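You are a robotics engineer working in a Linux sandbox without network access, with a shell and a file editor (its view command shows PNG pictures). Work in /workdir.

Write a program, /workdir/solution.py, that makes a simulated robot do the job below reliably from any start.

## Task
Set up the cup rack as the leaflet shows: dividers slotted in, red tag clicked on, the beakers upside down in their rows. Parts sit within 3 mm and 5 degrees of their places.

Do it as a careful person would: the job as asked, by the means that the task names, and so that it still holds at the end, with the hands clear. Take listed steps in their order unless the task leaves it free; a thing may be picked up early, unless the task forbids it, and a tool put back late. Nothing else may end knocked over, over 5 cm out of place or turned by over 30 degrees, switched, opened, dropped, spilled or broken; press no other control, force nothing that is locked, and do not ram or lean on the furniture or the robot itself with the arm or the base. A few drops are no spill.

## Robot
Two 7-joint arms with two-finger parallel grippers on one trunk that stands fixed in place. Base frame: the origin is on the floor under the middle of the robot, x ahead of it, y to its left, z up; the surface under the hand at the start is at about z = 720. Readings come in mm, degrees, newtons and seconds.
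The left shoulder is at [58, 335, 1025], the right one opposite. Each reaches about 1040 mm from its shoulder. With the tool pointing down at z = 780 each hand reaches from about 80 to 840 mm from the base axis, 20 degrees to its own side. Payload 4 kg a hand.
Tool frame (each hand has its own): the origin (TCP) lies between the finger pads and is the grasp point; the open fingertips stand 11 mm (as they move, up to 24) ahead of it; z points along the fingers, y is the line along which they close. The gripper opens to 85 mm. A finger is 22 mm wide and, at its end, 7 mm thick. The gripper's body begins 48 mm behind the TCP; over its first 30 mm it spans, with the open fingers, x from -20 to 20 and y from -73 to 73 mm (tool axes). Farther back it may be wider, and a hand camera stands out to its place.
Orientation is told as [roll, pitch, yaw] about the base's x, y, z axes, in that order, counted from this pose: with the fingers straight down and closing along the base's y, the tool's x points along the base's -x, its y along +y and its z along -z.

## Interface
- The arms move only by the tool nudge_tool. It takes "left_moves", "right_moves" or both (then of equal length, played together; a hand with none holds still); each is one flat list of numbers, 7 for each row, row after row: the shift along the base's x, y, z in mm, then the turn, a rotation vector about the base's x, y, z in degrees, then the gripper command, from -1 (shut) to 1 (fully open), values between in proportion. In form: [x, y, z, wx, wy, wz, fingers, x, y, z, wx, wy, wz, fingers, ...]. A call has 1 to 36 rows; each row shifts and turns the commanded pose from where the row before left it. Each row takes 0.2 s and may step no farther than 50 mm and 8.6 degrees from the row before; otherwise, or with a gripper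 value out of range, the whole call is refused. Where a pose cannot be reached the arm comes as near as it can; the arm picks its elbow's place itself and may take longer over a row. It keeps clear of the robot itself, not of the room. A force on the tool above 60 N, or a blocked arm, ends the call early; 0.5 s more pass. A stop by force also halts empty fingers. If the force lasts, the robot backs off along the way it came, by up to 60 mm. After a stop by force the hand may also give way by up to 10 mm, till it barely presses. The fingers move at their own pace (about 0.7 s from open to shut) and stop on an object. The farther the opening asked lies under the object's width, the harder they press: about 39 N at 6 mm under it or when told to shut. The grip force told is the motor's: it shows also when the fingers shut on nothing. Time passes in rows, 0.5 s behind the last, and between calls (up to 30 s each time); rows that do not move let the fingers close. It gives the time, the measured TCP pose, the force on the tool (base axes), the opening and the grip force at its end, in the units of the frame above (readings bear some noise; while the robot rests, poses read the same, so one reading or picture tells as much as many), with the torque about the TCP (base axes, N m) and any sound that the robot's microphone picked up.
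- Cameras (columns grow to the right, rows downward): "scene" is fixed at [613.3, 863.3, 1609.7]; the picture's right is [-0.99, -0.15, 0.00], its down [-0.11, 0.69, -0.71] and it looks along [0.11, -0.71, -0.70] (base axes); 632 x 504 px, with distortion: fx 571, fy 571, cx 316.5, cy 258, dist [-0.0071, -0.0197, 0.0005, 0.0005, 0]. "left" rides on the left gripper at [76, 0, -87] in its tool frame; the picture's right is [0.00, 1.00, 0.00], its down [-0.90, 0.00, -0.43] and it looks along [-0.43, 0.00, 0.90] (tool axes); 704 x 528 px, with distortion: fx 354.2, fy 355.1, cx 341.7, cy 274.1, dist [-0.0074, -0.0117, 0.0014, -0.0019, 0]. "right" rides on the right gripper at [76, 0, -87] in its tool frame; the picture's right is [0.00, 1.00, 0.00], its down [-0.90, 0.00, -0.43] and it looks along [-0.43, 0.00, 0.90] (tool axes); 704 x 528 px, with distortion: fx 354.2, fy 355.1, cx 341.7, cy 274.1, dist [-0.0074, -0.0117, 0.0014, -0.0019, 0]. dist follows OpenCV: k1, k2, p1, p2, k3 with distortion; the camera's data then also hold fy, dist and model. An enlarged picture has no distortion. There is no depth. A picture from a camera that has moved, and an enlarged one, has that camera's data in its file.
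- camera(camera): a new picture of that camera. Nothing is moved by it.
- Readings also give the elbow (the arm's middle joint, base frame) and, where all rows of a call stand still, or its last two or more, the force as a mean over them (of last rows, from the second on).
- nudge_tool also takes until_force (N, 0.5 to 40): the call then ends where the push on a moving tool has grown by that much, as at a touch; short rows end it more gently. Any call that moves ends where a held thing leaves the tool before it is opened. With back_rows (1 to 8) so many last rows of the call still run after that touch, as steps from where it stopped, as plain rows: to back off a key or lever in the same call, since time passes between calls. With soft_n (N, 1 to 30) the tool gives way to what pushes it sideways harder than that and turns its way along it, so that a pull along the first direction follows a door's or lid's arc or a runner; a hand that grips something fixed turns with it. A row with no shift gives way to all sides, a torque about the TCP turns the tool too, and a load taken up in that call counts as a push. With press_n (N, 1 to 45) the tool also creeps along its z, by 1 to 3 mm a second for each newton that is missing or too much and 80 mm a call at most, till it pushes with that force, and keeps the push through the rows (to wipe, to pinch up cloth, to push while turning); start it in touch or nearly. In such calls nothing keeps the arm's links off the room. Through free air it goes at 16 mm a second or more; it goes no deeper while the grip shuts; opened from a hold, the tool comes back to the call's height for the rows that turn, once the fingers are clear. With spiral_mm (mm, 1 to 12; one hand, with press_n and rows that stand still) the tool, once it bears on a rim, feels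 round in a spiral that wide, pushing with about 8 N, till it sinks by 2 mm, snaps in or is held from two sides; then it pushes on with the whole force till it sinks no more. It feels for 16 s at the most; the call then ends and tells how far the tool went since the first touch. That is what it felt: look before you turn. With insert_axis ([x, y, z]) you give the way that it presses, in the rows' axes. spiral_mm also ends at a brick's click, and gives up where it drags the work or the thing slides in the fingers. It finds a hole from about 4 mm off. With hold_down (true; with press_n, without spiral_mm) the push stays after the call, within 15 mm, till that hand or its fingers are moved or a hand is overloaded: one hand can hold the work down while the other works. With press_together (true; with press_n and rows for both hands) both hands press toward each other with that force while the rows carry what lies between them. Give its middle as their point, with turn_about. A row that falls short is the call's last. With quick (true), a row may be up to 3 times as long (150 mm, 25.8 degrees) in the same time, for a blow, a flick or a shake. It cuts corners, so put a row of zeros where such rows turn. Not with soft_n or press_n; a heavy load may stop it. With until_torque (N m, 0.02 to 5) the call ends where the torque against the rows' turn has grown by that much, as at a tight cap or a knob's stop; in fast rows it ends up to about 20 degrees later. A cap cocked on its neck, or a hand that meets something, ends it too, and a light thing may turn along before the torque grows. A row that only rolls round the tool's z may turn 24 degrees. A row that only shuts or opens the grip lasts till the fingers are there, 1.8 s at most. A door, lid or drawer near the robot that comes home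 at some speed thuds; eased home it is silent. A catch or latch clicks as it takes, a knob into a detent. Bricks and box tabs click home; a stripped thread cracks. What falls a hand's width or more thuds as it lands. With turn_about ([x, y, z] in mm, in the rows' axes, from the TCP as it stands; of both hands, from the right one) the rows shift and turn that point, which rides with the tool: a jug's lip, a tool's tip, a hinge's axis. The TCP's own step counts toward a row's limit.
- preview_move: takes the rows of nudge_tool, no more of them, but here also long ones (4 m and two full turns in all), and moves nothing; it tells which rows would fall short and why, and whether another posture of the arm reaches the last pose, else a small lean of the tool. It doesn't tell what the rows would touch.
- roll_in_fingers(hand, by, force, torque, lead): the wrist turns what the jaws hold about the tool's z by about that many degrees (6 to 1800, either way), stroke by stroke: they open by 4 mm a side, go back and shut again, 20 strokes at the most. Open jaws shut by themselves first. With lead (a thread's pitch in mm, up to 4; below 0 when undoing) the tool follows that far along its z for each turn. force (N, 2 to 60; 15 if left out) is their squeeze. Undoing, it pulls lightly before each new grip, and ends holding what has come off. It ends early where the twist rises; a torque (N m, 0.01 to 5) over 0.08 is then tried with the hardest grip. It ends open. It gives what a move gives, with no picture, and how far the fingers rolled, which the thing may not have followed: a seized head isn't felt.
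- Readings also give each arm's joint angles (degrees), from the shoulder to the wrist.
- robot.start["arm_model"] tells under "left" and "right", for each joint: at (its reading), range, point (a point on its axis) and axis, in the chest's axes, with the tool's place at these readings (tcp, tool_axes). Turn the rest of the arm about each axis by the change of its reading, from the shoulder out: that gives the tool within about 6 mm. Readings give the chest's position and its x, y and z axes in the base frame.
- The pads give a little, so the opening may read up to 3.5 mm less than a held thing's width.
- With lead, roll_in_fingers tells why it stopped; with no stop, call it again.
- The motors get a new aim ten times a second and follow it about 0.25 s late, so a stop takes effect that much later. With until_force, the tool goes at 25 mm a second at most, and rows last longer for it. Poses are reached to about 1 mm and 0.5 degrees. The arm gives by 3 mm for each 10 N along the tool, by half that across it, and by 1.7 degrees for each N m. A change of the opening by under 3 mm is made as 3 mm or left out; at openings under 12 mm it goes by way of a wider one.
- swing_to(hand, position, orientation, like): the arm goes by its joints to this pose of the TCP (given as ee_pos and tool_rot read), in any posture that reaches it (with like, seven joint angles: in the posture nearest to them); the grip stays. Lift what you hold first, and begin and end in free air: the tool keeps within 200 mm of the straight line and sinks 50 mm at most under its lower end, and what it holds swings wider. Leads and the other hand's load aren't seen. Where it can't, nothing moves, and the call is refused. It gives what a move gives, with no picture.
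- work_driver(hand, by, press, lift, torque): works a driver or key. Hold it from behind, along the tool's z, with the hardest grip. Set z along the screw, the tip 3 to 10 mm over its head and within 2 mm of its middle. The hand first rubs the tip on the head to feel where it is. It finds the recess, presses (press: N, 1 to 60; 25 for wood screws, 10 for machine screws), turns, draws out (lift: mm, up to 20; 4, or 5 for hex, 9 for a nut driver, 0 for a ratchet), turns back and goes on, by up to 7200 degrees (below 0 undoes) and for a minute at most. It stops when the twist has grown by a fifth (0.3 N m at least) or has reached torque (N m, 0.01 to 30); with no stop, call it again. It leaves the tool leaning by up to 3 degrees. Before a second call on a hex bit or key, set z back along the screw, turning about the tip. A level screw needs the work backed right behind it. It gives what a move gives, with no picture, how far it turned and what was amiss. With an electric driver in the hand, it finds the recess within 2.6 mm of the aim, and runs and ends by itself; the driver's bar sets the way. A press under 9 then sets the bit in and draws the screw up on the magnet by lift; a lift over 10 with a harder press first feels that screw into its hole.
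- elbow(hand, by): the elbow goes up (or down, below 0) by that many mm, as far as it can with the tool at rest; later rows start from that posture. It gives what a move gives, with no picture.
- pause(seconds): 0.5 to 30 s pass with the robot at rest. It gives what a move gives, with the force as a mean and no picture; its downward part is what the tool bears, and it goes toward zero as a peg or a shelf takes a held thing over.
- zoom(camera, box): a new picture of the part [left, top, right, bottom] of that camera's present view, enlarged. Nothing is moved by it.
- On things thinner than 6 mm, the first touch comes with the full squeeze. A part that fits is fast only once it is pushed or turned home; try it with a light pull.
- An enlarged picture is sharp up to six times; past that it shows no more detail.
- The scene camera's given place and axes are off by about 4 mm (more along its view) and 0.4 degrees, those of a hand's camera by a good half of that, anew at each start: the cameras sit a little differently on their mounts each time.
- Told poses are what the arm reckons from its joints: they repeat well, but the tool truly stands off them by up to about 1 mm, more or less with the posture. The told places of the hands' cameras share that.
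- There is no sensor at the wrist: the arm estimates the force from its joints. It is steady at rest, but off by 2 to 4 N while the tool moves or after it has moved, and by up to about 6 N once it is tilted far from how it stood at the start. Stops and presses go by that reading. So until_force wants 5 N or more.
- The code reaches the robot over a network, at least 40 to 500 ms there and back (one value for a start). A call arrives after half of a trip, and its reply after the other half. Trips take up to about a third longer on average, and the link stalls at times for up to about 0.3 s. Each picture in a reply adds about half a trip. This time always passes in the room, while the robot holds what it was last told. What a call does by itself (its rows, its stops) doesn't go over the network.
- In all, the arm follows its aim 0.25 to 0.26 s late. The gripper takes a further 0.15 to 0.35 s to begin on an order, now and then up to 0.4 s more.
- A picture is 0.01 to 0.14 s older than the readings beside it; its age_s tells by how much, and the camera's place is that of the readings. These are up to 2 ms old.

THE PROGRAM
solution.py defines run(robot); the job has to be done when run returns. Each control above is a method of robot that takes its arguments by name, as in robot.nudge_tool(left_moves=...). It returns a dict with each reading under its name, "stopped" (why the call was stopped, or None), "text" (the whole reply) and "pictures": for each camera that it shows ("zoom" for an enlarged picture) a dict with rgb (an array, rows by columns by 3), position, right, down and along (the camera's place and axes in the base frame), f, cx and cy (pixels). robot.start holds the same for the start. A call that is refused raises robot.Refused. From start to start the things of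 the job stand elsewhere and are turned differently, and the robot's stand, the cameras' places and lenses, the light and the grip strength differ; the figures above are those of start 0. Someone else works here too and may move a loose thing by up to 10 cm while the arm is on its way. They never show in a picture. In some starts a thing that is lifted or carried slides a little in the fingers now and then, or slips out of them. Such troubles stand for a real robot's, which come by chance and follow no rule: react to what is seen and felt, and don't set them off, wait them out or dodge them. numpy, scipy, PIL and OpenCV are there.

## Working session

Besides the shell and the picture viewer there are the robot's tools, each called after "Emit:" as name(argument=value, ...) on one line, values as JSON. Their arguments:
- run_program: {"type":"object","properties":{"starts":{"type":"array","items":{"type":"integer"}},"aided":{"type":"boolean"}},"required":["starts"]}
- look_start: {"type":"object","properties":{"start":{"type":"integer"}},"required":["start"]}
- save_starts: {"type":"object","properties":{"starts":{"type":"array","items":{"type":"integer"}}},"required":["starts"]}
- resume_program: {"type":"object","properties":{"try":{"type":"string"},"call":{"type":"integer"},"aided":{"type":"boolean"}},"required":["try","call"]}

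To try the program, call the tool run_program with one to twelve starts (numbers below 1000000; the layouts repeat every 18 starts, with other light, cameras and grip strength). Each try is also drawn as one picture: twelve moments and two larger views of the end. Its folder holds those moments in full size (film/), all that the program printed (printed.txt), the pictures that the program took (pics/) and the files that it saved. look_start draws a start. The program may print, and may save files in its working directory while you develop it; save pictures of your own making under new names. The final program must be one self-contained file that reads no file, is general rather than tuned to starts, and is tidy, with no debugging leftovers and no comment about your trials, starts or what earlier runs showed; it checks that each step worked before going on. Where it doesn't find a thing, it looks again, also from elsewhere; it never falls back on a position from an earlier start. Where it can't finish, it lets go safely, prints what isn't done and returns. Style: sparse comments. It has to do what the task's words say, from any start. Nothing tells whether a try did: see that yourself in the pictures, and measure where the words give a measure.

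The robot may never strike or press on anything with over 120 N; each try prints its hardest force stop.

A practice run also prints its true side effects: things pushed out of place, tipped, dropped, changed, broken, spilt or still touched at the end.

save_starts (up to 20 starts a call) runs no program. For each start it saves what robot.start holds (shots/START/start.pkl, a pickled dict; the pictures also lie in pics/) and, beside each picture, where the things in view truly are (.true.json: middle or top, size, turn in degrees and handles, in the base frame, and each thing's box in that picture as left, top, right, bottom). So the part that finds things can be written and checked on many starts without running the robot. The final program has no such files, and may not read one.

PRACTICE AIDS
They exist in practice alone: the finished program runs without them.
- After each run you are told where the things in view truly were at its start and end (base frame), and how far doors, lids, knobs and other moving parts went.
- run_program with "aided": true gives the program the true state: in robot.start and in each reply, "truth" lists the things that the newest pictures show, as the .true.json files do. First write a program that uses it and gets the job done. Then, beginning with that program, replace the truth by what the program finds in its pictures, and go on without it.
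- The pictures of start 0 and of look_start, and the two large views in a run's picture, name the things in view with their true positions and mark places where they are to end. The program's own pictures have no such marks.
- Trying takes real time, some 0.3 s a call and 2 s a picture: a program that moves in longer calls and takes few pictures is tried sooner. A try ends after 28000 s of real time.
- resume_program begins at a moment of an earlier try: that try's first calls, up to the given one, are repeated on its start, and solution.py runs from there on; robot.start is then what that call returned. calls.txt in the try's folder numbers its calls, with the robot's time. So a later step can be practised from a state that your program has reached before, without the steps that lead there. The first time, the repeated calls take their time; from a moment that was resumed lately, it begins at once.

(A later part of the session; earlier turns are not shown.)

```bash
cd /workdir; cat dev/src/g_survey.py dev/src/h_grasp.py
```

```text
# ---------------------------------------------------------------- taking stock

DIVIDER_TOP, BEAKER_TOP = TABLE + TRAY_FLOOR + 42, TABLE + TRAY_FLOOR + 74


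def densest(view, layer, z):
    """The places within reach where a colour is densest, the best first."""
    image, points = view.flat(layer, frame((500, 0, z)), (500, 1100), 4)
    density = ndimage.gaussian_filter(image * (np.linalg.norm(points[..., :2], axis=-1) < 1050), 18)
    peaks = (density == ndimage.maximum_filter(density, 50)) & (density > 0.04)
    return list(points[peaks][np.argsort(-density[peaks])][:2])


class Survey(Body):
    """Finds the things and keeps the world up to date."""

    def __init__(self, robot):
        super().__init__(robot)
        self.stores, self.stands = {}, None
        self.hints, self.last = {kind: [] for kind in HALF}, {}

    def loose(self, kinds):
        return [p for p in self.world.loose if p.kind in kinds]

    def missing(self, kinds):
        return sum(s.kind in kinds and not s.filled for s in self.world.seats) - len(self.loose(kinds))

    def in_rack(self, place):
        return self.world.rack is not None and (abs(local(self.world.rack, place)[:2]) < RACK_HALF).all()

    def scene(self):
        return View(self.call("camera", camera="scene")["pictures"]["scene"])

    def overviews(self):
        """Wide views, each from somewhere else."""
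        yield self.scene()
        for arm in self.arms:
            self.rest(arm)
        yield self.scene()
        for arm, angle in itertools.product(self.arms, (0, -45, 45)):
            place = arm.shoulder + apply(frame(turn=angle * Z), (430, 0, 60))
            if self.world.outside(place) < -110 and self.approach([Way(arm, [tool_pose(place, angle, 45)])], FULL_OPENING):
                yield self.view(arm)

    def mark(self, kind, place):
        """Remembers where a part of this kind was last had."""
        self.hints[kind], self.last[kind] = [], place

    def note_patches(self, view, kinds=("tag",)):
        """Remembers where the view shows the colour of a part that is missing."""
        for kind in kinds:
            if self.missing([kind]) > 0:
                self.hints[kind] = Evidence(view, kind, self.world).places() + self.hints[kind]

    def note(self, view, kinds):
        """Takes over the parts of these kinds that the view shows standing."""
        world = self.world
        if view is None:
            return
        found = find_beakers(view, BEAKER_TOP) if kinds == ROWS else find_dividers(view, DIVIDER_TOP)
        # A part that isn't where one stood at first may lean, and needs a close look.
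        moved = [p for p in found if self.stands is not None and not close_to(p.place, self.stands, 8)]
        found = [p for p in found if p not in moved]
        for old in self.loose(kinds):
            top = apply(old.pose, grid((-old.half[0] - 15, old.half[0] + 15), (-30, 30), [old.half[2]]))
            gone = view.shows(top).all() and not coloured(view, old)
            if old.stray or gone or close_to(old.place, [p.place for p in found], old.half[1] + 15):
                world.loose.remove(old)
        world.loose += found
        if found:
            world.admit(np.vstack([apply(p.pose, grid((-1, 1), [0], [0]) * max(0, p.half[0] - 40)) for p in found]))
        if found and world.rack is None:
            self.note_tray(view, kinds)
        self.note_patches(view, ("tag",) if world.rack is None else kinds)
        for part in moved:
            if not close_to(part.place, [p.place for p in world.loose + world.seated() if p.kind == part.kind], 12):
                self.hints[part.kind].append(part.place)
                self.last[part.kind] = part.place
        log("noted", [(p.kind, *p.place.round().astype(int).tolist()) for p in found])  #DBG

    def note_tray(self, view, kinds):
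        """The tray lies about centred under its parts."""
        parts = self.loose(kinds)
        middle, size, yaw = cv2.minAreaRect(np.vstack([p.outskirts()[:, :2] for p in parts]).astype(np.float32))
        guess = frame((*middle, TABLE), (yaw + 90 * (size[1] > size[0])) * Z)
        pose, share = fit_from_afar(lambda at: fit_tray(view, at, [p.solid() for p in parts]), guess, (25, 25, 0, 0, 0, 4), 0.6)
        log("  tray", show(guess), show(pose), share)  #DBG
        if share > 0.5:
            self.world.trays[kinds] = pose

    def find_store(self, kinds, layer, z):
        """Finds the beakers or the dividers by their colour and then one by one."""
        for overview in self.overviews():
            self.note_patches(overview)
            for place in densest(overview, layer, z):
                self.world.admit([place * [0.9, 0.9, 1]])
                self.note(self.look_down(place), kinds)
                if self.loose(kinds):
                    self.stores[kinds] = np.array([*np.mean([p.place for p in self.loose(kinds)], axis=0)[:2], z])
                    return self.restock(kinds)
        raise Trouble(f"the {'beakers' if kinds == ROWS else 'dividers'} were not found")

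    def restock(self, kinds):
        """Looks over their tray from one place after another while some are missing."""
        for shift in ((0, 0), (-90, 0), (0, 120), (90, 0), (0, -90)):
            place = self.stores[kinds] + [*shift, 0]
            if self.missing(kinds) > 0 and self.world.outside(place) < 0:
                self.note(self.look_down(place), kinds)

    def locate_rack(self, place):
        for shift in ((0, 0), (-80, 0), (0, 120), (0, -120), (80, 0)):
            view = self.look_down(place + [*shift, 0])
            pose = view and find_rack(view)
            log("rack", pose is not None and show(pose))  #DBG
            if pose is not None:
                self.world.rack = pose
                self.note_patches(view)
                self.world.admit(apply(pose, grid((-100, 100), (-100, 80), [0])))
                return view
        raise Trouble("the rack was not found")

    def take_stock(self):
        for arm in self.arms:
            self.calibrate(arm, self.robot.start["pictures"][arm.side])
        self.find_store(ROWS, "is green", BEAKER_TOP - 30)
        self.find_store(DIVIDERS, "is blue", DIVIDER_TOP - 10)
        self.locate_rack((self.stores[ROWS] + self.stores[DIVIDERS]) / 2)
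        self.stands = [p.place for p in self.world.loose]

    def close_look(self, points, eyes):
        """An enlarged, slanting view of the points, from a side that is open and away from these eyes."""
        place, size = points.mean(0), np.ptp(points, axis=0).max()
        ways = []
        for arm in self.arms:
            solids = self.world.solids() + self.other(arm).solids()
            for azimuth, slant in itertools.product(range(0, 360, 30), (15, 30, 45)):
                sight = tool_pose(place, azimuth, slant)[:3, 2]
                eye = place + sight / sight[2] * (TABLE + 250 + 0.2 * size - place[2])
                novelty = min([np.linalg.norm(unit(eye - place) - unit(e - place)) for e in eyes], default=0)
                cost = 8 * hidden(eye, points + 2 * Z, solids).mean() - 7 * min(novelty, 0.9) + slant / 60
                for turn in (-45, 0, 45):
                    pose = lifted(aimed(eye, place, heading(place - arm.shoulder) + turn))
                    ways.append(Way(arm, [pose], cost + abs(turn) / 45 + 8 * hidden(eye, points, jaw_solids(pose, FULL_OPENING)).mean()))
        way = self.approach(ways, FULL_OPENING)
        return way and self.view(way.arm, place + (points - place) * (1 + 60 / size))

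    def study(self, kind, place):
        """The part of this kind's colour that lies near the place in any way; None if there is none."""
        kinds = DIVIDERS if kind in DIVIDERS else (kind,)
        search, screens = Silhouettes(self.world, kinds[0], place), self.world.solids()[1:]
        points = place + grid((-1, 0, 1), (-1, 0, 1), (0, 1)) * [*[0.8 * max(HALF[kind]) + 20] * 2, 90 if kind in ROWS else 30]
        # Much else looks whitish, and a white beaker may look dark inside.
        least_vote, least_share = (0.2, 0.62) if kind == "white" else (0.12, 0.45)
        cells = [Part(kind, self.world.rack @ s.pose, True) for s in self.world.seats if kind in ROWS and s.kind in ROWS and not s.filled]
        rivals = cells = [cell for cell in cells if close_to(place, [cell.place], 55)]
        share = 0.0
        for look in range(4):
            view = self.close_look(points, [v.eye for v in search.views])
            if view is None:
                break
            search.add(view)
            guesses, votes = zip(*map(search.best, kinds))
            covers = [vote * HALF[k][0] * (1 if self.missing([k]) > 0 else 0.9) for k, vote in zip(kinds, votes)]
            part = guesses[np.argmax(covers)]
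            log("  study", part.kind, show(part.pose), "votes", np.round(votes, 2).tolist(), np.array(covers), "eye", view.eye)  #DBG
            if max(votes) < least_vote and not look and kind == "white":
                continue
            if max(votes) < least_vote:
                return None
            if look:
                verdicts = ways_round(search.views, part, screens)
                for rival in rivals:
                    if verdicts[0][1] < 0.8 and rival.kind == part.kind:
                        verdicts = max(verdicts, ways_round(search.views, rival, screens), key=lambda v: v[0][1])
                part, share, sign = verdicts[0]
                rivals = [part] + cells
                log("    ", show(part.pose), [f"{v[1]:.2f} {v[2]:.1f}" for v in verdicts])  #DBG
                clear = share > 0.7 and sign > verdicts[1][2] + 1.3 and sum(cover > 0.9 * max(covers) for cover in covers) == 1
                if clear and (look > 1 or not self.world.settled(part).stray):
                    break
            points = part.solid().skin(part.half.max() / 2)
        return self.world.settled(part) if share > least_share else None

    def sightings(self, kind):
        """Where this kind's colour was seen, where the part was last had, and then where its colour is seen anew."""
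        world, last = self.world, [self.last[kind]] if kind in self.last else []

        def nearest(places, count):
            places = [p for p in places if world.afield(p) < 150]
            places = sorted(places, key=lambda p: sum(np.linalg.norm((p - q)[:2]) for q in last))
            return [p for i, p in enumerate(places) if not close_to(p, places[:i], 50)][:count]

        hints = nearest(self.hints[kind], 3)
        yield from hints + [p for p in last if not close_to(p, hints, 50)]
        spots = apply(world.rack, [(0, -60, 0), (-200, -40, 0), (200, -40, 0), (0, 120, 0), (-330, 0, 0), (330, 0, 0)])
        for view in itertools.chain(map(self.look_down, nearest(spots[world.outside(spots) < 0], 6)), self.overviews()):
            yield from nearest(Evidence(view, kind, world).places(), 2) if view else []

    def find(self, kind):
        """Searches for a missing part; None if it isn't found."""
        for place in self.sightings(kind):
            part = self.study(kind, place)
            if part:
                log("found", part.kind, show(part.pose), "stray" * part.stray, "mouth", heading(-part.pose[:3, 2]))  #DBG
                if kind == "tag" and kind not in self.last:
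                    self.world.admit([part.place])
                self.world.loose.append(part)
                self.mark(kind, part.place)
                return part
        return None


# ---------------------------------------------------------------- grips

@dataclass(eq=False)
class Hold:
    """The tool's pose in a part's frame, the part's width there, and how much wider the fingers come."""
    pose: np.ndarray
    width: float
    cost: float
    spare: float = 11.0

    @property
    def opening(self):
        return max(20.0, self.width + self.spare)

    @property
    def squeeze(self):
        return max(0.0, self.width - 10)


def pinch(tip, towards, tilt, width):
    """The tool's pose with the middle of its fingertips at `tip` when it is open by this width."""
    return tool_pose(tip, towards, tilt) @ frame(-fingertip(width) * Z)


def holds(kind):
    """The holds with which a part can be put into its seat."""
    if kind in ROWS:
        return [Hold(pinch(16 * Z, towards, tilt, 47), 47, tilt / 30) for towards, tilt in grid(range(0, 360, 15), (12, 22, 32))]
    if kind in DIVIDERS:
        choices = grid((1, -1), (15, 25, 35, 45, 53), (0, PITCH / 2, PITCH) if kind == "long" else (0, PITCH), (14, 9))
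        return [Hold(pinch((-end * offset, 0, 21 - depth), 90 - 90 * end, tilt, 3), 3, tilt / 25 + offset ** 2 / 2000 + (14 - depth) / 5)
                for end, tilt, offset, depth in choices]
    found = []
    for side, tilt in grid((1, -1), (28, 35, 42, 50)):
        tip = (0, 11 * np.cos(np.radians(tilt)) - 7, 11 * np.sin(np.radians(tilt)) - 4.5)
        found.append(Hold(frame(turn=-90 * X) @ pinch(tip, 90 * side, side * tilt, 30), 30, abs(tilt - 42) / 10, 9))
    return found


def tightness(pose, opening, solids):
    gap = hand_gap(pose, opening, solids)
    return np.inf if gap < 1.2 else 4 / gap


def alone(pose, hold, neighbours):
    """Whether the fingers shut without catching a neighbour."""
    return all(hand_gap(pose, width, neighbours) > 0.8 for width in (hold.width, (hold.width + hold.opening) / 2))


def backed(tool, by):
    """The tool drawn back along its pads, as nearly upwards as they allow."""
    _, y, z = tool[:3, :3].T
    return frame(by * unit(Z - y[2] * y - abs(y[2]) * z)) @ tool


def closings(part):
    """Lines in a part's frame along which fingers that come from above can close on it."""
    up = part.pose[2, :3]
    if part.kind in ROWS:
        lines = list(ring(12)[:6]) if abs(up[2]) > 0.87 else [unit(np.cross(Z, up))]
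    elif part.kind in DIVIDERS:
        level = unit(np.cross(X, up))
        lines = [Y, Z] + [level] * bool(0.8 < abs(level[2]) < 0.995)
    else:
        lines = [X, Y, Z]
    return [line for line in lines if abs(line @ up) < 0.85]


def any_holds(part, solids, neighbours, depths=(3, 6, 10, 14, 20), tilts=range(-45, 46, 15)):
    """Holds for a part that lies anyhow: the best place for each direction of the tool and depth of its grip."""
    body, up, solids = part.solid(np.eye(4)), part.pose[2, :3], solids + [part.solid()]
    skin, middle = body.skin(2), -12 * Z * (part.kind in ROWS)
    for line in closings(part):
        flanks = [skin[body.distance(skin + 3 * k * line) > 2.9] for k in (-1, 1)]
        for y, tilt in itertools.product((line, -line), tilts):
            z, axes = unit(up @ y * y - up), frame(middle)
            axes[:3, :3] = np.c_[np.cross(y, z), y, z] @ frame(turn=tilt * Y)[:3, :3]
            sides = [local(axes, flank) for flank in flanks]
            span = np.vstack(sides)[:, 0]
            for depth in depths:
                options = []
                for slide in np.linspace(span.min() + 4, span.max() - 4, 7):
                    pads = [side[abs(side[:, 0] - slide) < 9] for side in sides]
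                    if not all(map(len, pads)):
                        continue
                    tip = max(pad[:, 2].min() for pad in pads) + depth
                    held = np.vstack([pad[pad[:, 2] < tip] for pad in pads])
                    width = np.ptp(held[:, 1])
                    pose = axes @ frame((slide, held[:, 1].min() + width / 2, tip - fingertip(width)))
                    cost = abs(tilt) / 25 + 6 / depth + (held.mean(0)[[0, 2]] ** 2).sum() / (6 * part.half.max() + 200)
                    for hold in (Hold(pose, width, cost, 13), Hold(pose, width, cost + 0.5, 6)):
                        tool = part.pose @ pose
                        tight = tightness(tool, hold.opening, solids)
                        if tight < np.inf and tightness(backed(tool, 20), hold.opening, solids) < np.inf and alone(tool, hold, neighbours):
                            options.append((hold.cost + tight, hold))
                            break
                if options:
                    yield min(options, key=lambda option: option[0])[1]


def alike(kind):
    """Turns after which a part looks the same."""
    return [frame(turn=angle * Z) for angle in range(0, 360, 15 if kind in ROWS else 180)]


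def between(a, b, share=0.5, long_way=False):
    shift, turn = step_between(a, b)
    if long_way:
        turn = turn - 360 * unit(turn)
    return placed_at(frame(turn=share * turn) @ a, a[:3, 3] + share * shift)


def overhang(part, hold):
    """How far the part may hang below the fingers."""
    return np.linalg.norm(corners(part.kind) - hold.pose[:3, 3], axis=1).max() - 20 if part.stray else 2 * part.half[2]


def aloft(arm, part, pose, hold):
    """The tool's pose when it holds the part high enough over `pose` to cross the rack's rim."""
    tool = raised(pose @ hold.pose, TABLE + RACK_RIM + 12 - (pose[2, 3] - part.half[2]))
    return clear_of(arm, tool, 0) if part.kind == "tag" else tool


def almost_there(part, goal):
    return np.linalg.norm(part.place - goal[:3, 3]) < 8 and part.pose[:3, 2] @ goal[:3, 2] > 0.99 and not part.stray


def hold_costs(world, part):
    """A function that tells what it costs an arm to have the part at a pose in a hold."""
    solids, known = world.solids(part), {}

    def cost_at(arm, pose, hold):
        tool = pose @ hold.pose
        facing = unit(tool[:2, 0]) @ unit(tool[:2, 3] - arm.shoulder[:2]) if part.kind in ROWS and pose[2, 2] > 0.99 else 1.0
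        if facing < 0.6 or not in_reach(arm, [tool, raised(tool, 50)]):
            return np.inf
        key = tool.round(2).tobytes()
        if key not in known:
            known[key] = tightness(tool, hold.opening, solids) if not part.stray or alone(tool, hold, world.parts(part)) else np.inf
        return known[key] + 3 * (1 - facing)

    return cost_at


def transfers(world, arms, part, goals, choices):
    """Ways that bring the part to one of the goals: over it, at it, aloft, halfway, over the goal, at the goal."""
    cost_at, ways, spans = hold_costs(world, part), [], [np.linalg.norm(part.place - arm.shoulder) for arm in arms]
    for (arm, span), hold in itertools.product(zip(arms, spans), choices):
        grasp = part.pose @ hold.pose
        cost = hold.cost + cost_at(arm, part.pose, hold) + (span - min(spans)) / 60
        cost += 3 * sum(np.dot(apart(grasp, failed), (1, 0.5)) < 9 for failed in world.tried)
        for extra, goal in goals if cost < np.inf else []:
            total = cost + extra + cost_at(arm, goal, hold)
            if total == np.inf:
                continue
            up, over = aloft(arm, part, part.pose, hold), aloft(arm, part, goal, hold)
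            if part.stray:
                up, halfway = (clear_of(arm, pose @ hold.pose, overhang(part, hold)) for pose in (part.pose, goal))
                routes = [(up, halfway, up if goal is part.pose else over)]
            elif almost_there(part, goal):
                routes = [(raised(grasp, 7), raised(grasp, 7), raised(goal @ hold.pose, 7))]
            else:
                halfways = [between(up, over, long_way=long) for long in (False, True)[:1 + (apart(up, over)[1] > 120)]]
                routes = [(up, lifted(halfway) if part.kind == "tag" else halfway, over) for halfway in halfways]
            start = clear_of(arm, backed(grasp, 40), 0)
            ways += [Way(arm, [start, grasp, *route, goal @ hold.pose], total, (part, goal, hold)) for route in routes]
    return ways


def headroom(world, part, hold, poses):
    """How much higher than these poses the part has to be carried to pass everything."""
    solids = world.solids(part)
    points = np.vstack([apply(inverse(hold.pose), part.solid(np.eye(4)).skin(7)), hand_skin(round(hold.width))[::5]])
    swept = np.vstack([apply(between(a, b, t), points) for a, b in zip(poses, poses[1:]) for t in np.linspace(0, 1, 12)])
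    swept = swept[swept[:, 2] < HIGH]
    return next((rise for rise in (0, 10, 20) if not len(swept) or clearance(swept + rise * Z, solids).min() > 7), 30)


def takings(world, giver, taker, part, goals):
    """Holds with their costs: those with which the taker can put the part in, then those for handing it back."""
    cost_at, choices = hold_costs(world, replace(part, stray=False)), holds(part.kind)
    pairs = sorted(((h.cost + cost_at(taker, goal, h), goal, h) for h in choices for goal in goals), key=lambda pair: pair[0])
    pairs, best = [pair for pair in pairs[:120] if pair[0] < np.inf], {}
    for (cost, goal, hold), effort in zip(pairs, ease(world, taker, giver, [[g @ h.pose] for _, g, h in pairs]) if pairs else []):
        best[hold] = min(cost + effort, best.get(hold, np.inf))
    yield [(cost, hold) for hold, cost in best.items() if cost < np.inf]
    others = [replace(h, pose=FLIP @ h.pose, width=2 * part.half[1]) for h in choices]
    if part.kind in ROWS:
        others += [Hold(frame(level * Z, towards * Z) @ frame(turn=90 * Y) @ pinch(-12 * Z, 0, 0, 54), 54, 1.5)
                   for level, towards in grid((-12, -2), range(0, 360, 30))]
    yield [(h.cost, h) for h in others]


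def meeting(world, giver, taker, part, hold, goals, rng):
    """The pose in the air at which a part is best handed over, the taker's hold, and the pose from which it looks."""
    giving = hand_solids(hold.pose, hold.opening)
    places = [between(world.rack, frame((450, 0, TABLE)), share)[:3, 3] for share in (0.25, 0.6, 1.0)]
    # A hand's camera would see a divider edge on if it came straight.
    asides = [frame(turn=angle * X) @ frame(-130 * Z) for angle in ((-30, 30) if part.kind in DIVIDERS else [0])]
    for choices in takings(world, giver, taker, part, goals):
        options = []
        for cost, taking in choices:
            hand = apply(taking.pose, hand_skin(round(taking.opening + 12)))
            if clearance(np.vstack([hand, hand - 30 * taking.pose[:3, 2]])[::3], giving).min() < 9:
                continue
            across = unit(taking.pose[:3, 2] - hold.pose[:3, 2])
            ahead = unit(taking.pose[:3, 2] + hold.pose[:3, 2] + 0.05 * np.cross(across, hold.pose[:3, 0] + hold.pose[:3, 1]))
            for place, pitch, yaw in itertools.product(places, range(0, 91, 30), (-30, 0, 30)):
                wanted = frame(turn=(yaw + heading(place)) * Z) @ frame(turn=-pitch * Y)
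                pose = frame(place)
                pose[:3, :3] = Rotation.align_vectors([wanted[:3, 1] * np.sign(giver.shoulder[1]), -wanted[:3, 2]], [across, ahead])[0].as_matrix()
                pose = lifted(pose @ hold.pose, giver.hanging) @ inverse(hold.pose)
                for aside in asides:
                    path = [pose @ taking.pose @ aside, pose @ taking.pose]
                    if in_reach(giver, [pose @ hold.pose]) and in_reach(taker, path):
                        options.append((cost + abs(pitch - 30) / 60 + abs(yaw) / 60, pose, taking, path))
        options = sorted(options, key=lambda option: option[0] + 2.5 * rng.random())[:250]
        if options:
            costs, poses, _, paths = zip(*options)
            retreats = [[pose @ hold.pose, pose @ hold.pose @ frame(-110 * Z)] for pose in poses]
            costs = costs + ease(world, giver, taker, retreats) + ease(world, taker, giver, paths)
            if costs.min() < np.inf:
                _, pose, taking, path = options[costs.argmin()]
                return pose, taking, path[0]
    raise Trouble("it can't be handed over")


def slides(world, part):
    """For each direction, the shift along the ground after which a part can well be gripped."""
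    solids, core = world.solids(part), replace(part.solid(), half=np.maximum(part.half - 4, 0.01)).skin(5)
    room = min(clearance(core, solids).min(), 1) - 1.2
    for way in ring(8) @ frame(turn=heading(part.pose[:3, part.half.argmax()]) * Z)[:3, :3].T:
        shifts = []
        for far in range(20, 181, 20):
            moved = replace(part, pose=frame(far * way) @ part.pose)
            swept = np.vstack([core + (far - back) * way for back in range(0, 20, 4)])
            if len(shifts) == 2 or world.afield(moved.place) > max(35, world.afield(part.place)) or clearance(swept, solids).min() < room:
                break
            if any(tightness(moved.pose @ h.pose, h.opening + 8, solids) < 2.5 for h in any_holds(moved, solids, world.parts(part), (3, 10), [0])):
                shifts.append(far * way)
        yield from shifts[-1:]


def drags(world, arms, part):
    """Ways that draw a part into the open by its top, with the fingers shut."""
    solids, skin, ways = world.solids(part), part.solid().skin(4), []
    for shift in slides(world, part):
        # Drawn towards the robot it stays clear of what stands behind.
        effort = (1.5 * np.linalg.norm(shift) + shift @ unit(part.place * [1, 1, 0])) / 40
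        for ahead, towards, tilt in itertools.product((0, 0.4), range(0, 360, 45), (0, 20)):
            spot = part.place + ahead * np.ptp(skin @ unit(shift)) / 2 * unit(shift)
            near = skin[np.linalg.norm((skin - spot)[:, :2], axis=1) < 10]
            touch = pinch((*spot[:2], near[:, 2].max(initial=TABLE) + 11 * np.sin(np.radians(tilt))), towards, tilt, 0)
            cost = max(tightness(frame(share * shift) @ touch, 0, solids) for share in (0, 0.5, 1)) + tilt / 20 - ahead
            if len(near) and cost < np.inf:
                ways += [Way(arm, [clear_of(arm, raised(touch, 40), 0), touch, frame(shift) @ touch], cost + effort) for arm in arms]
    return ways
```

```bash
cd /workdir; sed -n 1,290p dev/src/i_job.py
```

```text
# ---------------------------------------------------------------- handling parts

# Expected errors along and about a part's own axes: as it is held, and as it sits in the rack.
HELD = {**dict.fromkeys(DIVIDERS, (6, 0.7, 6, 0.2, 5, 0.3)), **dict.fromkeys(ROWS, (4, 4, 2, 0, 0, 0)), "tag": (1, 3, 3, 8, 0.5, 0.5)}
SEATED = {**dict.fromkeys(DIVIDERS, (0.2, 0.5, 4, 0.5, 2, 0.2)), **dict.fromkeys(ROWS, (4, 4, 0.5, 0, 0, 0)), "tag": (2, 2, 3, 2, 2, 2)}
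DOWN = [0.0, 0.0, -1.0]


@dataclass(eq=False)
class Load:
    """A part in the fingers; unless it was a stray, with its former pose and the tool's poses from there."""
    arm: Arm
    part: Part
    hold: Hold
    origin: np.ndarray = None
    path: list = None

    @property
    def held(self):
        return self.arm.width > self.arm.opening + 1.5

    @property
    def pose(self):
        return self.arm.pose @ inverse(self.hold.pose)


class Hands(Survey):
    """Takes, carries and lets go of parts."""

    def __init__(self, robot):
        super().__init__(robot)
        self.load, self.rng = None, np.random.default_rng(0)

    def grip(self, arm, part, hold):
        """Goes the last bit to the part and closes on it."""
        grasp = part.pose @ hold.pose @ frame(1.2 * part.stray * Z)
        self.reach(arm, [grasp], SLOW, until_force=8)
        self.move(arm, [grasp], opening=hold.squeeze)
        if not -min(6, 0.6 * hold.width) < arm.width - hold.width < min(2.5 + 3 * part.stray, 0.75 * hold.width):
            raise Trouble("the fingers did not close on it")
        self.load = Load(arm, part, replace(hold, pose=inverse(part.pose) @ arm.pose, width=arm.width))
        arm.hanging = overhang(part, hold)

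    def take(self, ways):
        """Picks a part up and brings it over its goal; gives that goal, or None if no way is open."""
        way = ways and self.approach(ways, ways[0].about[2].opening)
        if not way:
            return None
        world, arm, (part, goal, hold) = self.world, way.arm, way.about
        if part.stray:
            self.rest(self.other(arm), way.beads)
        freedom = (4, 4, 2, 0, 0, 0) if part.kind in ROWS and not part.stray else STANDING
        view, screens = self.view(arm), world.solids(part)[1:]
        pose, share = fit_part([view], part, freedom, (6, 4, 2), screens, level=True)
        log("take", part.kind, arm.side, f"cost {way.cost:.1f}", show(part.pose), "->", show(pose), f"share {share:.2f}", "hold", show(hold.pose), hold.width)  #DBG
        self.mark(part.kind, part.place)
        if share > 0.55:
            part.pose = pose
        elif not (part.stray and coloured(view, part, screens)):
            world.loose.remove(part)
            self.stands = [spot for spot in self.stands if not close_to(spot, [part.place], 10)]
            raise Trouble("it is not where it was taken to be")
        grasp = part.pose @ hold.pose
        world.tried.append(grasp)
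        self.reach(arm, [backed(grasp, 30)], opening=hold.opening)
        self.grip(arm, part, hold)
        rise = 0 if almost_there(part, goal) else headroom(world, part, hold, way.poses[2:5])
        path = [raised(pose, rise) for pose in way.poses[2:5]]
        path[0] = frame((grasp - way.poses[1])[:3, 3] * [1, 1, 0]) @ path[0]
        world.loose.remove(part)
        if not part.stray:
            self.load.origin, self.load.path = part.pose, path
            if part.kind in DIVIDERS and not self.in_rack(part.place):
                world.clips += clip_solids(part.pose)
        log("  gripped at", self.clock)  #DBG
        self.reach(arm, [raised(grasp, min(50 if part.stray else 15, path[0][2, 3] - grasp[2, 3]))], SLOW, until_force=25)
        world.tried.pop()
        self.reach(arm, path, LADEN)
        return goal

    def take_anyhow(self, part, goals):
        """Takes a part with whatever hold there is."""
        choices = list(any_holds(part, self.world.solids(part), self.world.parts(part)))
        return self.take(transfers(self.world, self.arms, part, goals, choices))

    def drag(self, part):
        """Draws a part into the open."""
        way = self.approach(drags(self.world, self.arms, part), 0)
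        if way is None:
            raise Trouble("no arm can get at it")
        arm, (_, touch, end) = way.arm, way.poses
        log("drag", show(touch), (end - touch)[:3, 3])  #DBG
        self.reach(arm, [raised(touch, 15)])
        self.move(arm, [raised(touch, -5)], SLOW, until_force=5)
        self.move(arm, [frame((end - touch)[:3, 3]) @ arm.aim], SLOW, press_n=7, insert_axis=DOWN)
        self.reach(arm, [raised(arm.aim, 40)], LADEN)
        self.mark(part.kind, part.place + (end - touch)[:3, 3])

    def hand_over(self, goals):
        """Passes the load to the other hand, unless it turns out to be upside down."""
        load, part = self.load, self.load.part
        giver, taker = load.arm, self.other(load.arm)
        self.rest(taker)
        pose, hold, lookout = meeting(self.world, giver, taker, part, load.hold, goals, self.rng)
        log("hand over", show(pose), show(hold.pose))  #DBG
        for arm, tool in ((giver, pose @ load.hold.pose), (taker, lookout)):
            way = plan(self.world, [Way(arm, [tool])], self.arms, firm=True, swings=False)
            if way is None:
                raise Trouble("the hands can't meet")
            self.enter(way, FULL_OPENING if arm is taker else None)
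        try:
            views = [self.view(giver), self.view(taker)]
            part.pose, share = fit_from_afar(lambda at: fit_part(views, replace(part, pose=at), part.freedom(5), (8, 5, 3), slack=2),
                                             load.pose, part.freedom(12), 0.8)
            log("  in the air", show(inverse(load.pose) @ part.pose), share)  #DBG
            if share < 0.35:
                raise Trouble("it is not in the fingers as it should be")
            load.hold.pose = inverse(part.pose) @ giver.pose
            if part.kind in DIVIDERS and upside_down(views, part, []):
                load.hold.pose = FLIP @ load.hold.pose
                return
            part.pose, _ = fit_part(views[1:], part, (2, 2, 2, 0, 0, 0), (4, 3))
            self.reach(taker, [part.pose @ hold.pose @ frame(-55 * Z)], LADEN, hold.opening + 12, until_force=8)
            self.grip(taker, part, hold)
        finally:
            idle = self.other(self.load.arm)
            idle.hanging = 0.0
            self.move(idle, [idle.aim], opening=min(max(idle.width + 20, 30), FULL_OPENING))
            self.reach(idle, [idle.aim @ frame(-60 * Z)], (10, 2))
            self.move(idle, [idle.aim @ frame(-50 * Z)])
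            self.rest(idle)

    def carry(self, goals, regrip):
        """Brings the load over one of the goals, from hand to hand as far as need be; gives that goal."""
        self.load.part.stray, self.load.path = True, None
        self.load.arm.hanging = overhang(self.load.part, self.load.hold)
        for attempt in range(6):
            try:
                if regrip or attempt:
                    self.hand_over(goals)
            except Trouble as trouble:
                log("  hand over failed:", trouble)  #DBG
                if not self.load.held:
                    raise trouble
            arm, part, hold = self.load.arm, self.load.part, self.load.hold
            cost_at = hold_costs(self.world, part)
            ways = [Way(arm, [raised(aloft(arm, part, goal, hold), 25), goal @ hold.pose], cost_at(arm, goal, hold), goal) for goal in goals]
            way = self.approach([way for way in ways if way.cost < np.inf])
            if way:
                return way.about
        raise Trouble("no arm can bring it there")

    def lower(self, target, by, force):
        """Lowers the held part towards a height over its target; gives the height at which it ends."""
        arm = self.load.arm
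        self.move(arm, [raised(arm.aim, target[2, 3] + by - arm.aim[2, 3])], SLOW, until_force=force)
        if not self.load.held:
            raise Trouble("it left the fingers")
        return arm.pose[2, 3] - target[2, 3]

    def feel_in(self, target):
        """Feels for the slot under the part; gives the height at which it ends, infinite if it slid off to the side."""
        arm = self.load.arm
        self.move(arm, [arm.aim], press_n=12, spiral_mm=3, insert_axis=DOWN)
        miss = arm.pose[:3, 3] - target[:3, 3]
        return miss[2] if np.linalg.norm(miss[:2]) < 5 else np.inf

    def release(self):
        arm, opening = self.load.arm, self.load.hold.opening
        push = arm.pose[2, 3] - arm.aim[2, 3]
        if push > 3:
            self.move(arm, [raised(arm.aim, push - 1.5)], SLOW)
        self.move(arm, [arm.aim], opening=opening)
        self.load, arm.hanging = None, 0.0
        self.reach(arm, [backed(arm.aim, 30)], (10, 2))
        self.reach(arm, [clear_of(arm, raised(arm.aim, 10), 0)])

    def set_down(self, goal):
        """Lets the held part go on the table or a tray."""
        arm, kind = self.load.arm, self.load.part.kind
        target = goal @ self.load.hold.pose
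        self.reach(arm, [raised(target, arm.aim[2, 3] - target[2, 3]), raised(target, 25)], LADEN, until_force=10)
        if self.lower(target, -2, 7) > 8 and kind in DIVIDERS:
            self.feel_in(target)
        self.mark(kind, goal[:3, 3])
        self.release()

    def put_back(self):
        """Returns the load the way it came; a stray, or what can't be returned, is laid aside."""
        load, arm = self.load, self.load.arm
        path, load.path = load.path, None
        if load.held and path:
            passed = np.argmin([np.dot(apart(arm.aim, pose), (1, 3)) for pose in path])
            self.reach(arm, [raised(arm.aim, max(0, path[passed][2, 3] - arm.aim[2, 3])), *path[passed::-1]], LADEN)
            return self.set_down(load.origin)
        if load.held:
            self.lay_aside()
        self.mark(load.part.kind, load.pose[:3, 3] * [1, 1, 0] + (TABLE + 15) * Z)
        self.release()

    def lay_aside(self):
        """Lowers the load onto a tray, or a divider into the rack, where there is most room."""
        load, arm, world = self.load, self.load.arm, self.world
        arm.hanging = overhang(replace(load.part, stray=True), load.hold)
        spots = [store + [x, y, 0] for store in self.stores.values() for x, y in grid((-50, 0, 50), (-60, 0, 60))]
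        spots += [world.rack[:3, 3] + 50 * Z] * (load.part.kind in DIVIDERS)
        ways = [Way(arm, [lifted(tool_pose(spot, heading(spot - arm.shoulder), 10), arm.hanging)], 300 / max(clearance(spot, world.parts()), 10))
                for spot in spots]
        try:
            self.approach(ways)
        finally:
            if load.held:
                self.move(arm, [raised(arm.aim, TABLE - load.part.outskirts(load.pose)[:, 2].min())], SLOW, until_force=6)

    def clear_hands(self):
        """Puts back what is still held, and lifts the open hands."""
        if self.load:
            self.put_back()
        for arm in self.arms:
            arm.hanging = 0.0
            if lifted(arm.aim)[2, 3] > arm.aim[2, 3] + 1:
                self.move(arm, [arm.aim], opening=min(max(arm.opening, arm.width + 10), FULL_OPENING))
                self.reach(arm, [backed(arm.aim, 20), clear_of(arm, backed(arm.aim, 25), 0)], LADEN)


# ---------------------------------------------------------------- the job

class Job(Hands):
    def refit_rack(self, view, screens=()):
        """The rack as this view shows it; its mesh and rim may mislead a single fit."""
        screens, rack = self.world.parts() + list(screens), self.world.rack
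        level = frame((*rack[:2, 3], TABLE), heading(rack[:3, 0]) * Z)
        for shifts in (range(-6, 7, 3), range(-16, 17, 4)):
            fits = [fit_rack(view, level @ frame(shift), screens) for shift in grid(shifts, shifts, [0])]
            pose, share = max(fits, key=lambda f: f[1] - 0.005 * apart(f[0], level)[0])
            if share > 0.65:
                break
        log("  rack", show(pose), f"share {share:.2f}")  #DBG
        return pose if share > 0.5 else None

    def side_view(self, arm, points, across):
        """Brings the other hand's camera to where it sees the points, roughly along `across`."""
        other, target = self.other(arm), points.mean(0)
        screens = arm.solids() + self.world.solids()

        def drawback(eye):
            sight = unit(target - eye)
            return 10 * hidden(eye, points, screens, 2).mean() + 6 * (1 - abs(sight @ across)) + np.linalg.norm(target - eye) / 200

        ways = []
        for azimuth, slant, distance in itertools.product(range(0, 360, 15), (30, 45, 58, 70), (260, 350, 450, 600)):
            eye = target - distance * tool_pose(target, azimuth, slant)[:3, 2]
            poses = [aimed(eye, target, azimuth + turn) for turn in (-22, 0, 22)]
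            poses = [p for p in poses if in_reach(other, [p]) and lifted(p)[2, 3] == p[2, 3]]
            ways += [Way(other, [p], cost) for cost in ([drawback(eye)] if poses else []) for p in poses]
        way = plan(self.world, ways, self.arms, firm=True, spare=np.vstack([arm.now, arm.now - 60 * Z]), swings=False)
        pixel = other.lens.project(local(other.pose, target))
        aiming = (abs(pixel / other.lens.size - [0.5, 0.35]) < 0.3).all()
        log("  side view", way and (way.poses[0][:3, 3], round(way.cost, 1)), "now", aiming, round(drawback(apply(other.pose, CAMERA)), 1))  #DBG
        if way and not (aiming and drawback(apply(other.pose, CAMERA)) < way.cost):
            self.enter(way, FULL_OPENING)

    def rack_views(self, arm, part, both):
        """Views of a part near the rack, which is measured anew: the hand's own, and with `both` the other's."""
        world, views = self.world, [self.view(arm)]
        rack = self.refit_rack(views[0], [part.solid()])
        if rack is None:
            raise Trouble("the rack is no longer where it was")
        world.rack = rack
        if both:
            points = part.outskirts()
            view = self.view(self.other(arm), np.vstack([points + 25 * Z, points - 50 * Z]))
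            seen = self.refit_rack(view, [part.solid()]) if view.shows(points).mean() > 0.25 else None
            if seen is not None:
                view.shift(rack @ inverse(seen))
                views.append(view)
        return views

    def sight_held(self, wary):
        """Measures how the part sits in the fingers, if `wary` a beaker's lean too; tells whether it is upright."""
        load, arm, part = self.load, self.load.arm, self.load.part
        part.pose, freedom, both = load.pose, np.array(HELD[part.kind]), wary or part.kind not in ROWS
        if both:
            self.side_view(arm, part.outskirts(), arm.pose[:3, 1])
        views = self.rack_views(arm, part, both)
        if wary and part.kind in ROWS and load.held:
            pose, share = fit_lean(views, part, arm.pose[:3, 1])
            if share > 0.5 and pose[2, 2] < np.cos(np.radians(3.5)):
```

```bash
cd /workdir; sed -n 291,530p dev/src/i_job.py; cat dev/x_dbg.py dev/x_drop.py dev/build.py
```

```text
                load.hold.pose = inverse(pose) @ arm.pose
                return False
            views = views[:1]
        pose, share = fit_from_afar(lambda at: fit_part(views, replace(part, pose=at), freedom, (8, 5, 3, 1.5)), part.pose, 2 * freedom, 0.65)
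        if part.kind not in ROWS and len(views) == 1:
            # One view tells little about the distance.
            sight = unit(part.place - views[0].eye)
            pose = frame((part.place - pose[:3, 3]) @ sight * sight) @ pose
        log("  held", show(inverse(part.pose) @ pose), f"share {share:.2f} views {len(views)}")  #DBG
        if share < 0.45 or not load.held:
            raise Trouble("it is not in the fingers as it should be")
        part.pose, load.hold.pose = pose, inverse(pose) @ arm.pose
        if part.kind in DIVIDERS and upside_down(views, part, arm.solids()):
            load.hold.pose = FLIP @ load.hold.pose
            return False
        return True

    def press_home(self):
        """Pushes the tag harder and harder, giving way to the side, till it is heard to snap."""
        arm = self.load.arm
        start, idle = arm.aim, arm.force
        for _ in range(10):
            push = arm.force - idle
            reply = self.move(arm, [frame((*0.15 * push[:2], -3)) @ arm.aim], (1.5, 2))
            snapped = any(word in heard(reply) for word in ("snap", "click"))
            if snapped or reply["stopped"] or arm.force[2] - idle[2] > 50:
                break
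        self.move(arm, [placed_at(start, arm.pose[:3, 3])], SLOW)
        return snapped

    def insert(self, goal):
        """Lowers the held part into its seat; tells whether it went home."""
        arm, kind = self.load.arm, self.load.part.kind
        target = goal @ self.load.hold.pose
        height = arm.aim[2, 3] - target[2, 3]
        over = raised(target, min(height, 25 if kind == "tag" else 52))
        self.reach(arm, [raised(target, height), over], LADEN)
        if kind in ROWS:
            if height > 10 and self.lower(target, 6, 8) > 15:
                return False
            self.settle(arm, target)
            return self.lower(target, -3, 7) < 15
        self.settle(arm, over)
        height = self.lower(target, -2, 8)
        for _ in range(2):
            height = self.feel_in(target) if 8 < height < np.inf else height
        log("  height", height)  #DBG
        return height <= 8 and (self.press_home() if kind == "tag" else self.lower(target, -8, 18) < 7)

    def goals(self, seat):
        return [self.world.rack @ seat.pose @ turn for turn in alike(seat.kind)]

    def ways_to(self, seat, parts):
        goals = [(0.0, goal) for goal in self.goals(seat)]
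        return [way for part in parts for way in transfers(self.world, self.arms, part, goals, holds(seat.kind))]

    def effort(self, seat, tag):
        way = None if tag.stray else plan(self.world, self.ways_to(seat, [tag]), self.arms)
        return way.cost if way else np.inf

    def ready_tag(self, seat):
        """Finds the tag, and lays it otherwise if it can't well be brought onto the tongue as it lies."""
        world = self.world
        for tries_left in (3, 2, 1, 0):
            world.loose = [p for p in world.loose if p.kind != "tag"]
            tag = self.find("tag")
            if tag is None:
                raise Absence("it was not found")
            effort = self.effort(seat, tag)
            log("effort", effort)  #DBG
            if effort < 10 or not tries_left:
                return
            world.loose.remove(tag)
            spots = [np.array([x, y, TABLE + 6]) for x, y, _ in apply(world.rack, grid((-90, -20, 25), [-150], [0]))]
            spots = [tag.place] * (not tag.stray) + [p for p in spots if clearance(p + 10 * Z, world.solids()[1:]) > 12]
            poses = [frame(spot, (heading(world.rack[:3, 0]) + turn) * Z) @ frame(turn=90 * X) for spot in spots for turn in range(0, 360, 30)]
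            efforts = [self.effort(seat, Part("tag", pose)) for pose in poses]
            world.loose.append(tag)
            log("efforts", np.reshape(efforts, (-1, 12)))  #DBG
            goals = [(efforts[k], poses[k] @ turn) for k in np.argsort(efforts)[:10] if efforts[k] < effort - 2 for turn in alike("tag")]
            if not goals:
                return
            goal = self.take_anyhow(tag, goals)
            self.drag(tag) if goal is None else self.set_down(goal)

    def free(self, part):
        """Makes room round a part that can't be gripped."""
        standing = [p for p in self.loose(ROWS) if not p.stray and close_to(p.place, [part.place], 100)]
        if part.kind in ROWS and standing:
            nearest = min(standing, key=lambda p: np.linalg.norm(p.place - part.place))
            self.fill(next(s for s in self.world.seats if s.kind == nearest.kind and not s.filled), [nearest])
        else:
            self.drag(part)

    def candidates(self, seat):
        """The parts that may go into the seat; only the nearest if some are in the way."""
        if seat.kind == "tag":
            self.ready_tag(seat)
        parts = sorted(self.loose([seat.kind]), key=lambda p: np.linalg.norm(local(self.world.rack @ seat.pose, p.place)))
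        if not parts:
            raise Absence("it was not found")
        return [p for p in parts if p.stray or self.in_rack(p.place)][:1] or parts

    def fetch(self, seat, parts):
        """Brings one of the parts over the seat; gives the pose that it is to have there."""
        goal = self.take(self.ways_to(seat, parts))
        if goal is not None:
            return goal
        if seat.kind == "tag":
            raise Trouble("no arm can bring it there")
        parts[0].stray = True
        if self.take_anyhow(parts[0], [(0.0, parts[0].pose)]) is None:
            self.free(parts[0])
            raise Trouble("it had to be freed first")
        return self.carry(self.goals(seat), regrip=True)

    def fill(self, seat, parts):
        world = self.world
        inside = inverse(world.rack) @ self.fetch(seat, parts)
        wary = self.load.part.stray
        for _ in range(4 if seat.kind in ROWS else 3):
            arm, part, over = self.load.arm, self.load.part, self.load.arm.aim
            part.stray, arm.hanging = False, 2 * part.half[2]
            if not self.sight_held(wary):
                inside = inverse(world.rack) @ self.carry(self.goals(seat), regrip=False)
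            elif self.insert(world.rack @ inside):
                break
            else:
                self.reach(arm, [raised(arm.aim, over[2, 3] - arm.aim[2, 3])], (10, 2))
                wary = True
        else:
            raise Trouble("it does not go in")
        self.release()
        self.mark(seat.kind, apply(world.rack, inside[:3, 3]))
        views = self.rack_views(arm, Part(seat.kind, world.rack @ inside), seat.kind not in ROWS)
        if not self.confirm(seat, views, 1.9):
            raise Trouble("it is not to be seen in its place")

    def confirm(self, seat, views, play):
        """Tells whether the views show the seat's part there; a beaker that is off by more than `play` is loose again."""
        part = Part(seat.kind, self.world.rack @ seat.pose)
        seat.filled = False
        pose, share = fit_part(views, part, SEATED[seat.kind], (6, 4, 2), [] if seat.kind in ROWS else self.world.solids())
        log("seated", seat.name, show(inverse(part.pose) @ pose), f"share {share:.2f}")  #DBG
        if share > 0.5 and seat.kind in ROWS and np.linalg.norm((pose - part.pose)[:2, 3]) > play:
            self.world.loose.append(Part(seat.kind, pose))
        else:
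            seat.filled = share > 0.5
        return share > 0.5

    def survey_rack(self):
        """A view of the rack from above, in which it is measured anew."""
        view = self.look_down(self.world.rack[:3, 3] + 50 * Z)
        rack = view and self.refit_rack(view)
        if rack is None:
            return self.locate_rack(self.world.rack[:3, 3])
        self.world.rack = rack
        self.note_patches(view)
        return view

    def recover(self, seat):
        """Frees the hands and takes stock of the rack and of the parts that are due."""
        self.clear_hands()
        self.world.loose = [p for p in self.world.loose if not self.in_rack(p.place) and p.kind != "tag"]
        view = self.survey_rack()
        if seat.kind == "tag":
            return
        kinds = ROWS if seat.kind in ROWS else DIVIDERS
        self.note(self.look_down(self.stores[kinds]), kinds)
        self.note(view, kinds)
        for kind in sorted(kinds, key=lambda k: k != seat.kind):
            while self.missing([kind]) > 0 and self.find(kind):
                pass

    def complete(self, seat):
        """Fills the seat, taking stock anew after whatever goes wrong."""
        troubled, patience = False, 14
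        troubled = not seat.filled and globals().pop("RECOVER", False)  #DBG
        while patience > 0 and not seat.filled:
            try:
                if troubled:
                    self.recover(seat)
                self.fill(seat, self.candidates(seat))
                troubled, patience = False, patience - 1
            except Exception as trouble:
                print(f"{seat.name}: {trouble}")
                if not isinstance(trouble, Trouble): import traceback; log(traceback.format_exc()); print("Traceback")  #DBG
                log(f"TROUBLE {seat.name}: {trouble}")  #DBG
                checkpoint(self, "trouble")  #DBG
                troubled, patience = True, patience - getattr(trouble, "weight", 1)
        if not seat.filled:
            raise Trouble(f"the {seat.name} could not be put in")

    def assemble(self):
        """Fills the seats in their order, and in the end sets right the beakers that were nudged."""
        for seat in self.world.seats:
            if not seat.filled: checkpoint(self)  #DBG
            self.complete(seat)
            if globals().get("UNTIL") == seat.name: return  #DBG
        checkpoint(self)  #DBG
        for _ in range(3):
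            view = self.survey_rack()
            beakers = [s for s in self.world.seats if s.filled and s.kind in ROWS]
            for seat in beakers:
                self.confirm(seat, [view], 2.2)
            if all(seat.filled for seat in beakers):
                return
            for seat in beakers:
                self.complete(seat)

    def withdraw(self):
        self.clear_hands()
        for arm in self.arms:
            self.rest(arm)


def run(robot):
    job = Job(robot)  #FINAL
    job = begin(robot)  #DBG
    try:
        if job.world.rack is None:  #DBG
            job.take_stock()  #DBG
        job.take_stock()  #FINAL
        job.assemble()
        audit(job)  #DBG
    except Exception as trouble:
        print(f"stopped: {trouble}")
        import traceback; log(traceback.format_exc()); print("Traceback")  #DBG
    try:
        job.withdraw()
    except Trouble as trouble:
        print(f"the hands may not be clear: {trouble}")
    undone = [seat.name for seat in job.world.seats if not seat.filled]
    print("not done: " + ", ".join(undone) if undone else "the rack is set up")

import pickle as _pk, copy as _cp
def _plain(o):
    if isinstance(o, (list, tuple)): return type(o)(map(_plain, o))
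    if isinstance(o, dict): return {k: _plain(v) for k, v in o.items()}
    if isinstance(o, ConvexHull): return {'__hull': o.points}
    if type(o).__name__ in ('Part', 'Seat', 'Solid', 'World', 'Arm', 'View', 'Job'):
        return {'__c': type(o).__name__, 'd': {k: _plain(v) for k, v in o.__dict__.items() if k not in ('robot', 'rgb', 'layers')}}
    return o
def _rich(o):
    if isinstance(o, (list, tuple)): return type(o)(map(_rich, o))
    if isinstance(o, dict):
        if '__hull' in o: return ConvexHull(o['__hull'])
        if '__c' in o:
            x = object.__new__(globals()[o['__c']]); x.__dict__.update(_rich(o['d'])); return x
        return {k: _rich(v) for k, v in o.items()}
    return o
def checkpoint(job, name='state'):
    d = _plain(job); load = d['d']['load']
    d['d']['load'] = load and dict(arm=job.arms.index(load.arm), part=_plain(load.part), hold=load.hold.__dict__, origin=load.origin, path=load.path)
    d['d']['troubled'] = name != 'state'
    _pk.dump(d, open(f'{name}_{job.calls:03d}.pkl', 'wb')); log(f'CHECKPOINT {job.calls}')
_fit, _fits = fit, [0]
def fit(sight, pose, freedom, reaches, level=False, slack=0.0):
    out, share = _fit(sight, pose, freedom, reaches, level, slack)
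    if _fits[0]: return out, share
    for view, edges in sight(out):
        if getattr(view, 'n', None) is None or not len(edges.points): continue
        if not hasattr(view, 'im'): view.im = np.ascontiguousarray(view.rgb[..., ::-1]).astype(np.uint8)
        for u, v in view.project(apply(out, edges.points)):
            cv2.circle(view.im, (int(u * 16), int(v * 16)), 9, (0, 255, 255) if edges.layer != 'log' else (0, 0, 255), -1, cv2.LINE_AA, 4)
        cv2.imwrite(f'fit_{view.n:03d}.jpg', view.im, [cv2.IMWRITE_JPEG_QUALITY, 92])
    return out, share
_afar = fit_from_afar
def fit_from_afar(fit_from, pose, spread, enough):
    _fits[0] += 1
    out = _afar(fit_from, pose, spread, enough)
    _fits[0] -= 1
    fit_from(out[0])
    return out
def begin(robot):
    if globals().get('STATE'):
        import base64
        job = _rich(_pk.loads(base64.b64decode(STATE))); job.robot = robot
        for a in job.arms:
            a.read(robot.start)
            if apart(a.aim, a.pose)[0] > 8: a.aim, a.opening = a.pose, a.width
        if job.load:
            l = job.load; job.load = Load(job.arms[l['arm']], l['part'], Hold(**l['hold']), l['origin'], l['path'])
        if getattr(job, 'troubled', False): globals()['RECOVER'] = True
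        job.calls = 0; job.__dict__.setdefault('last', {k: v[-1] for k, v in job.hints.items() if v}); job.__dict__.setdefault('stands', [p.place for p in job.world.loose if not p.stray])
        return job
    return Job(robot)
_refit = Job.refit_rack
def refit_rack(self, view, screens=()):
    _fits[0] += 1
    pose = _refit(self, view, screens)
    _fits[0] -= 1
    if pose is not None: fit_rack(view, pose, [p.solid() for p in self.world.loose + self.world.seated()] + list(screens), reaches=(1,))
    return pose
Job.refit_rack = refit_rack

def audit(job):
    """true errors, in aided runs"""
    w = job.world
    if "truth" not in job.robot.start or globals().get("UNTIL"): return
    view = job.look_down(w.rack[:3, 3] + 60 * Z)
    arm = min(job.arms, key=lambda a: np.linalg.norm(apply(a.pose, CAMERA) - view.eye))
    rack = job.refit_rack(view)
    truth = {}
    for x in (-70, 70):
        pts = apply(w.rack, grid((x - 50, x + 50), (-90, 90), [80]))
        px = view.project(pts)
        r = job.call("zoom", camera=arm.side, box=[int(v) for v in np.r_[np.maximum(px.min(0), 0), np.minimum(px.max(0), view.size - 1)]])
        t = r.get("truth") or []
        for k in (t.get("things", []) if isinstance(t, dict) else t): truth[tuple(k["centre"])] = k
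    div = [np.array(c) for c, k in truth.items() if "divider" in k["name"]]
    if len(div) == 5:
        true = frame((*np.mean(div, 0)[:2], TABLE), heading(w.rack[:3, 0]) * Z)
        out = []
        for s in w.seats[6:]:
            p, share = fit_part([view], Part(s.kind, rack @ s.pose), SEATED[s.kind], (6, 4, 2))
            mine = local(rack @ s.pose, p[:3, 3])[:2]
            c = min((local(true @ s.pose, c) for c, k in truth.items() if "beaker" in k["name"]), key=np.linalg.norm)
            out.append(f"{np.linalg.norm(c):.1f}")
            log("audit", s.name, "true", c, "mine", mine)
        log("TRUE", " ".join(out))


# artificial slips: DROPS maps a seat name to the share of the carry at which the part is let go
_reach, _fill = Hands.reach, Job.fill
def fill(self, seat, parts):
    self.seat_name = seat.name
    return _fill(self, seat, parts)
def reach(self, arm, poses, pace=FREE, opening=None, **options):
    name = getattr(self, 'seat_name', None)
    if self.load and self.load.path is poses and name in DROPS:
        share = DROPS.pop(name)
        if share is None: share = np.random.default_rng(int(abs(self.robot.start['left_ee_pos'][0]) * 10) + self.calls).uniform(0, 3)
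        k = min(int(share), 2)
        stop = between(([arm.aim] + poses)[k], poses[k], share - k)
        _reach(self, arm, poses[:k] + [stop], pace)
        log('DROP', name, share, show(self.load.pose))
        squeeze = arm.opening
        self.move(arm, [arm.aim], opening=arm.width + 12)
        self.move(arm, [arm.aim], opening=squeeze)
        raise Trouble('artificial drop')
    return _reach(self, arm, poses, pace, opening, **options)
Hands.reach, Job.fill = reach, fill
import glob,sys,re,base64
args=sys.argv[1:]
final='--final' in args
state=[a for a in args if a.endswith('.pkl')]
extra=[a for a in args if a.endswith('.py')]
s=''.join(open(f).read() for f in sorted(glob.glob('/workdir/dev/src/*.py'))+([] if final else ['/workdir/dev/x_dbg.py'])+extra)
s=''.join(l.replace('  #FINAL','') for l in s.splitlines(True) if not l.rstrip().endswith('#DBG' if final else '#FINAL'))
if state: s+='\nSTATE = %r\n'%base64.b64encode(open(state[0],'rb').read())
for a in args:
    if '=' in a: s+='\n'+a+'\n'
compile(s,'solution.py','exec')
open('/workdir/solution.py','w').write(s)
print(len(s.splitlines()),'lines')
```

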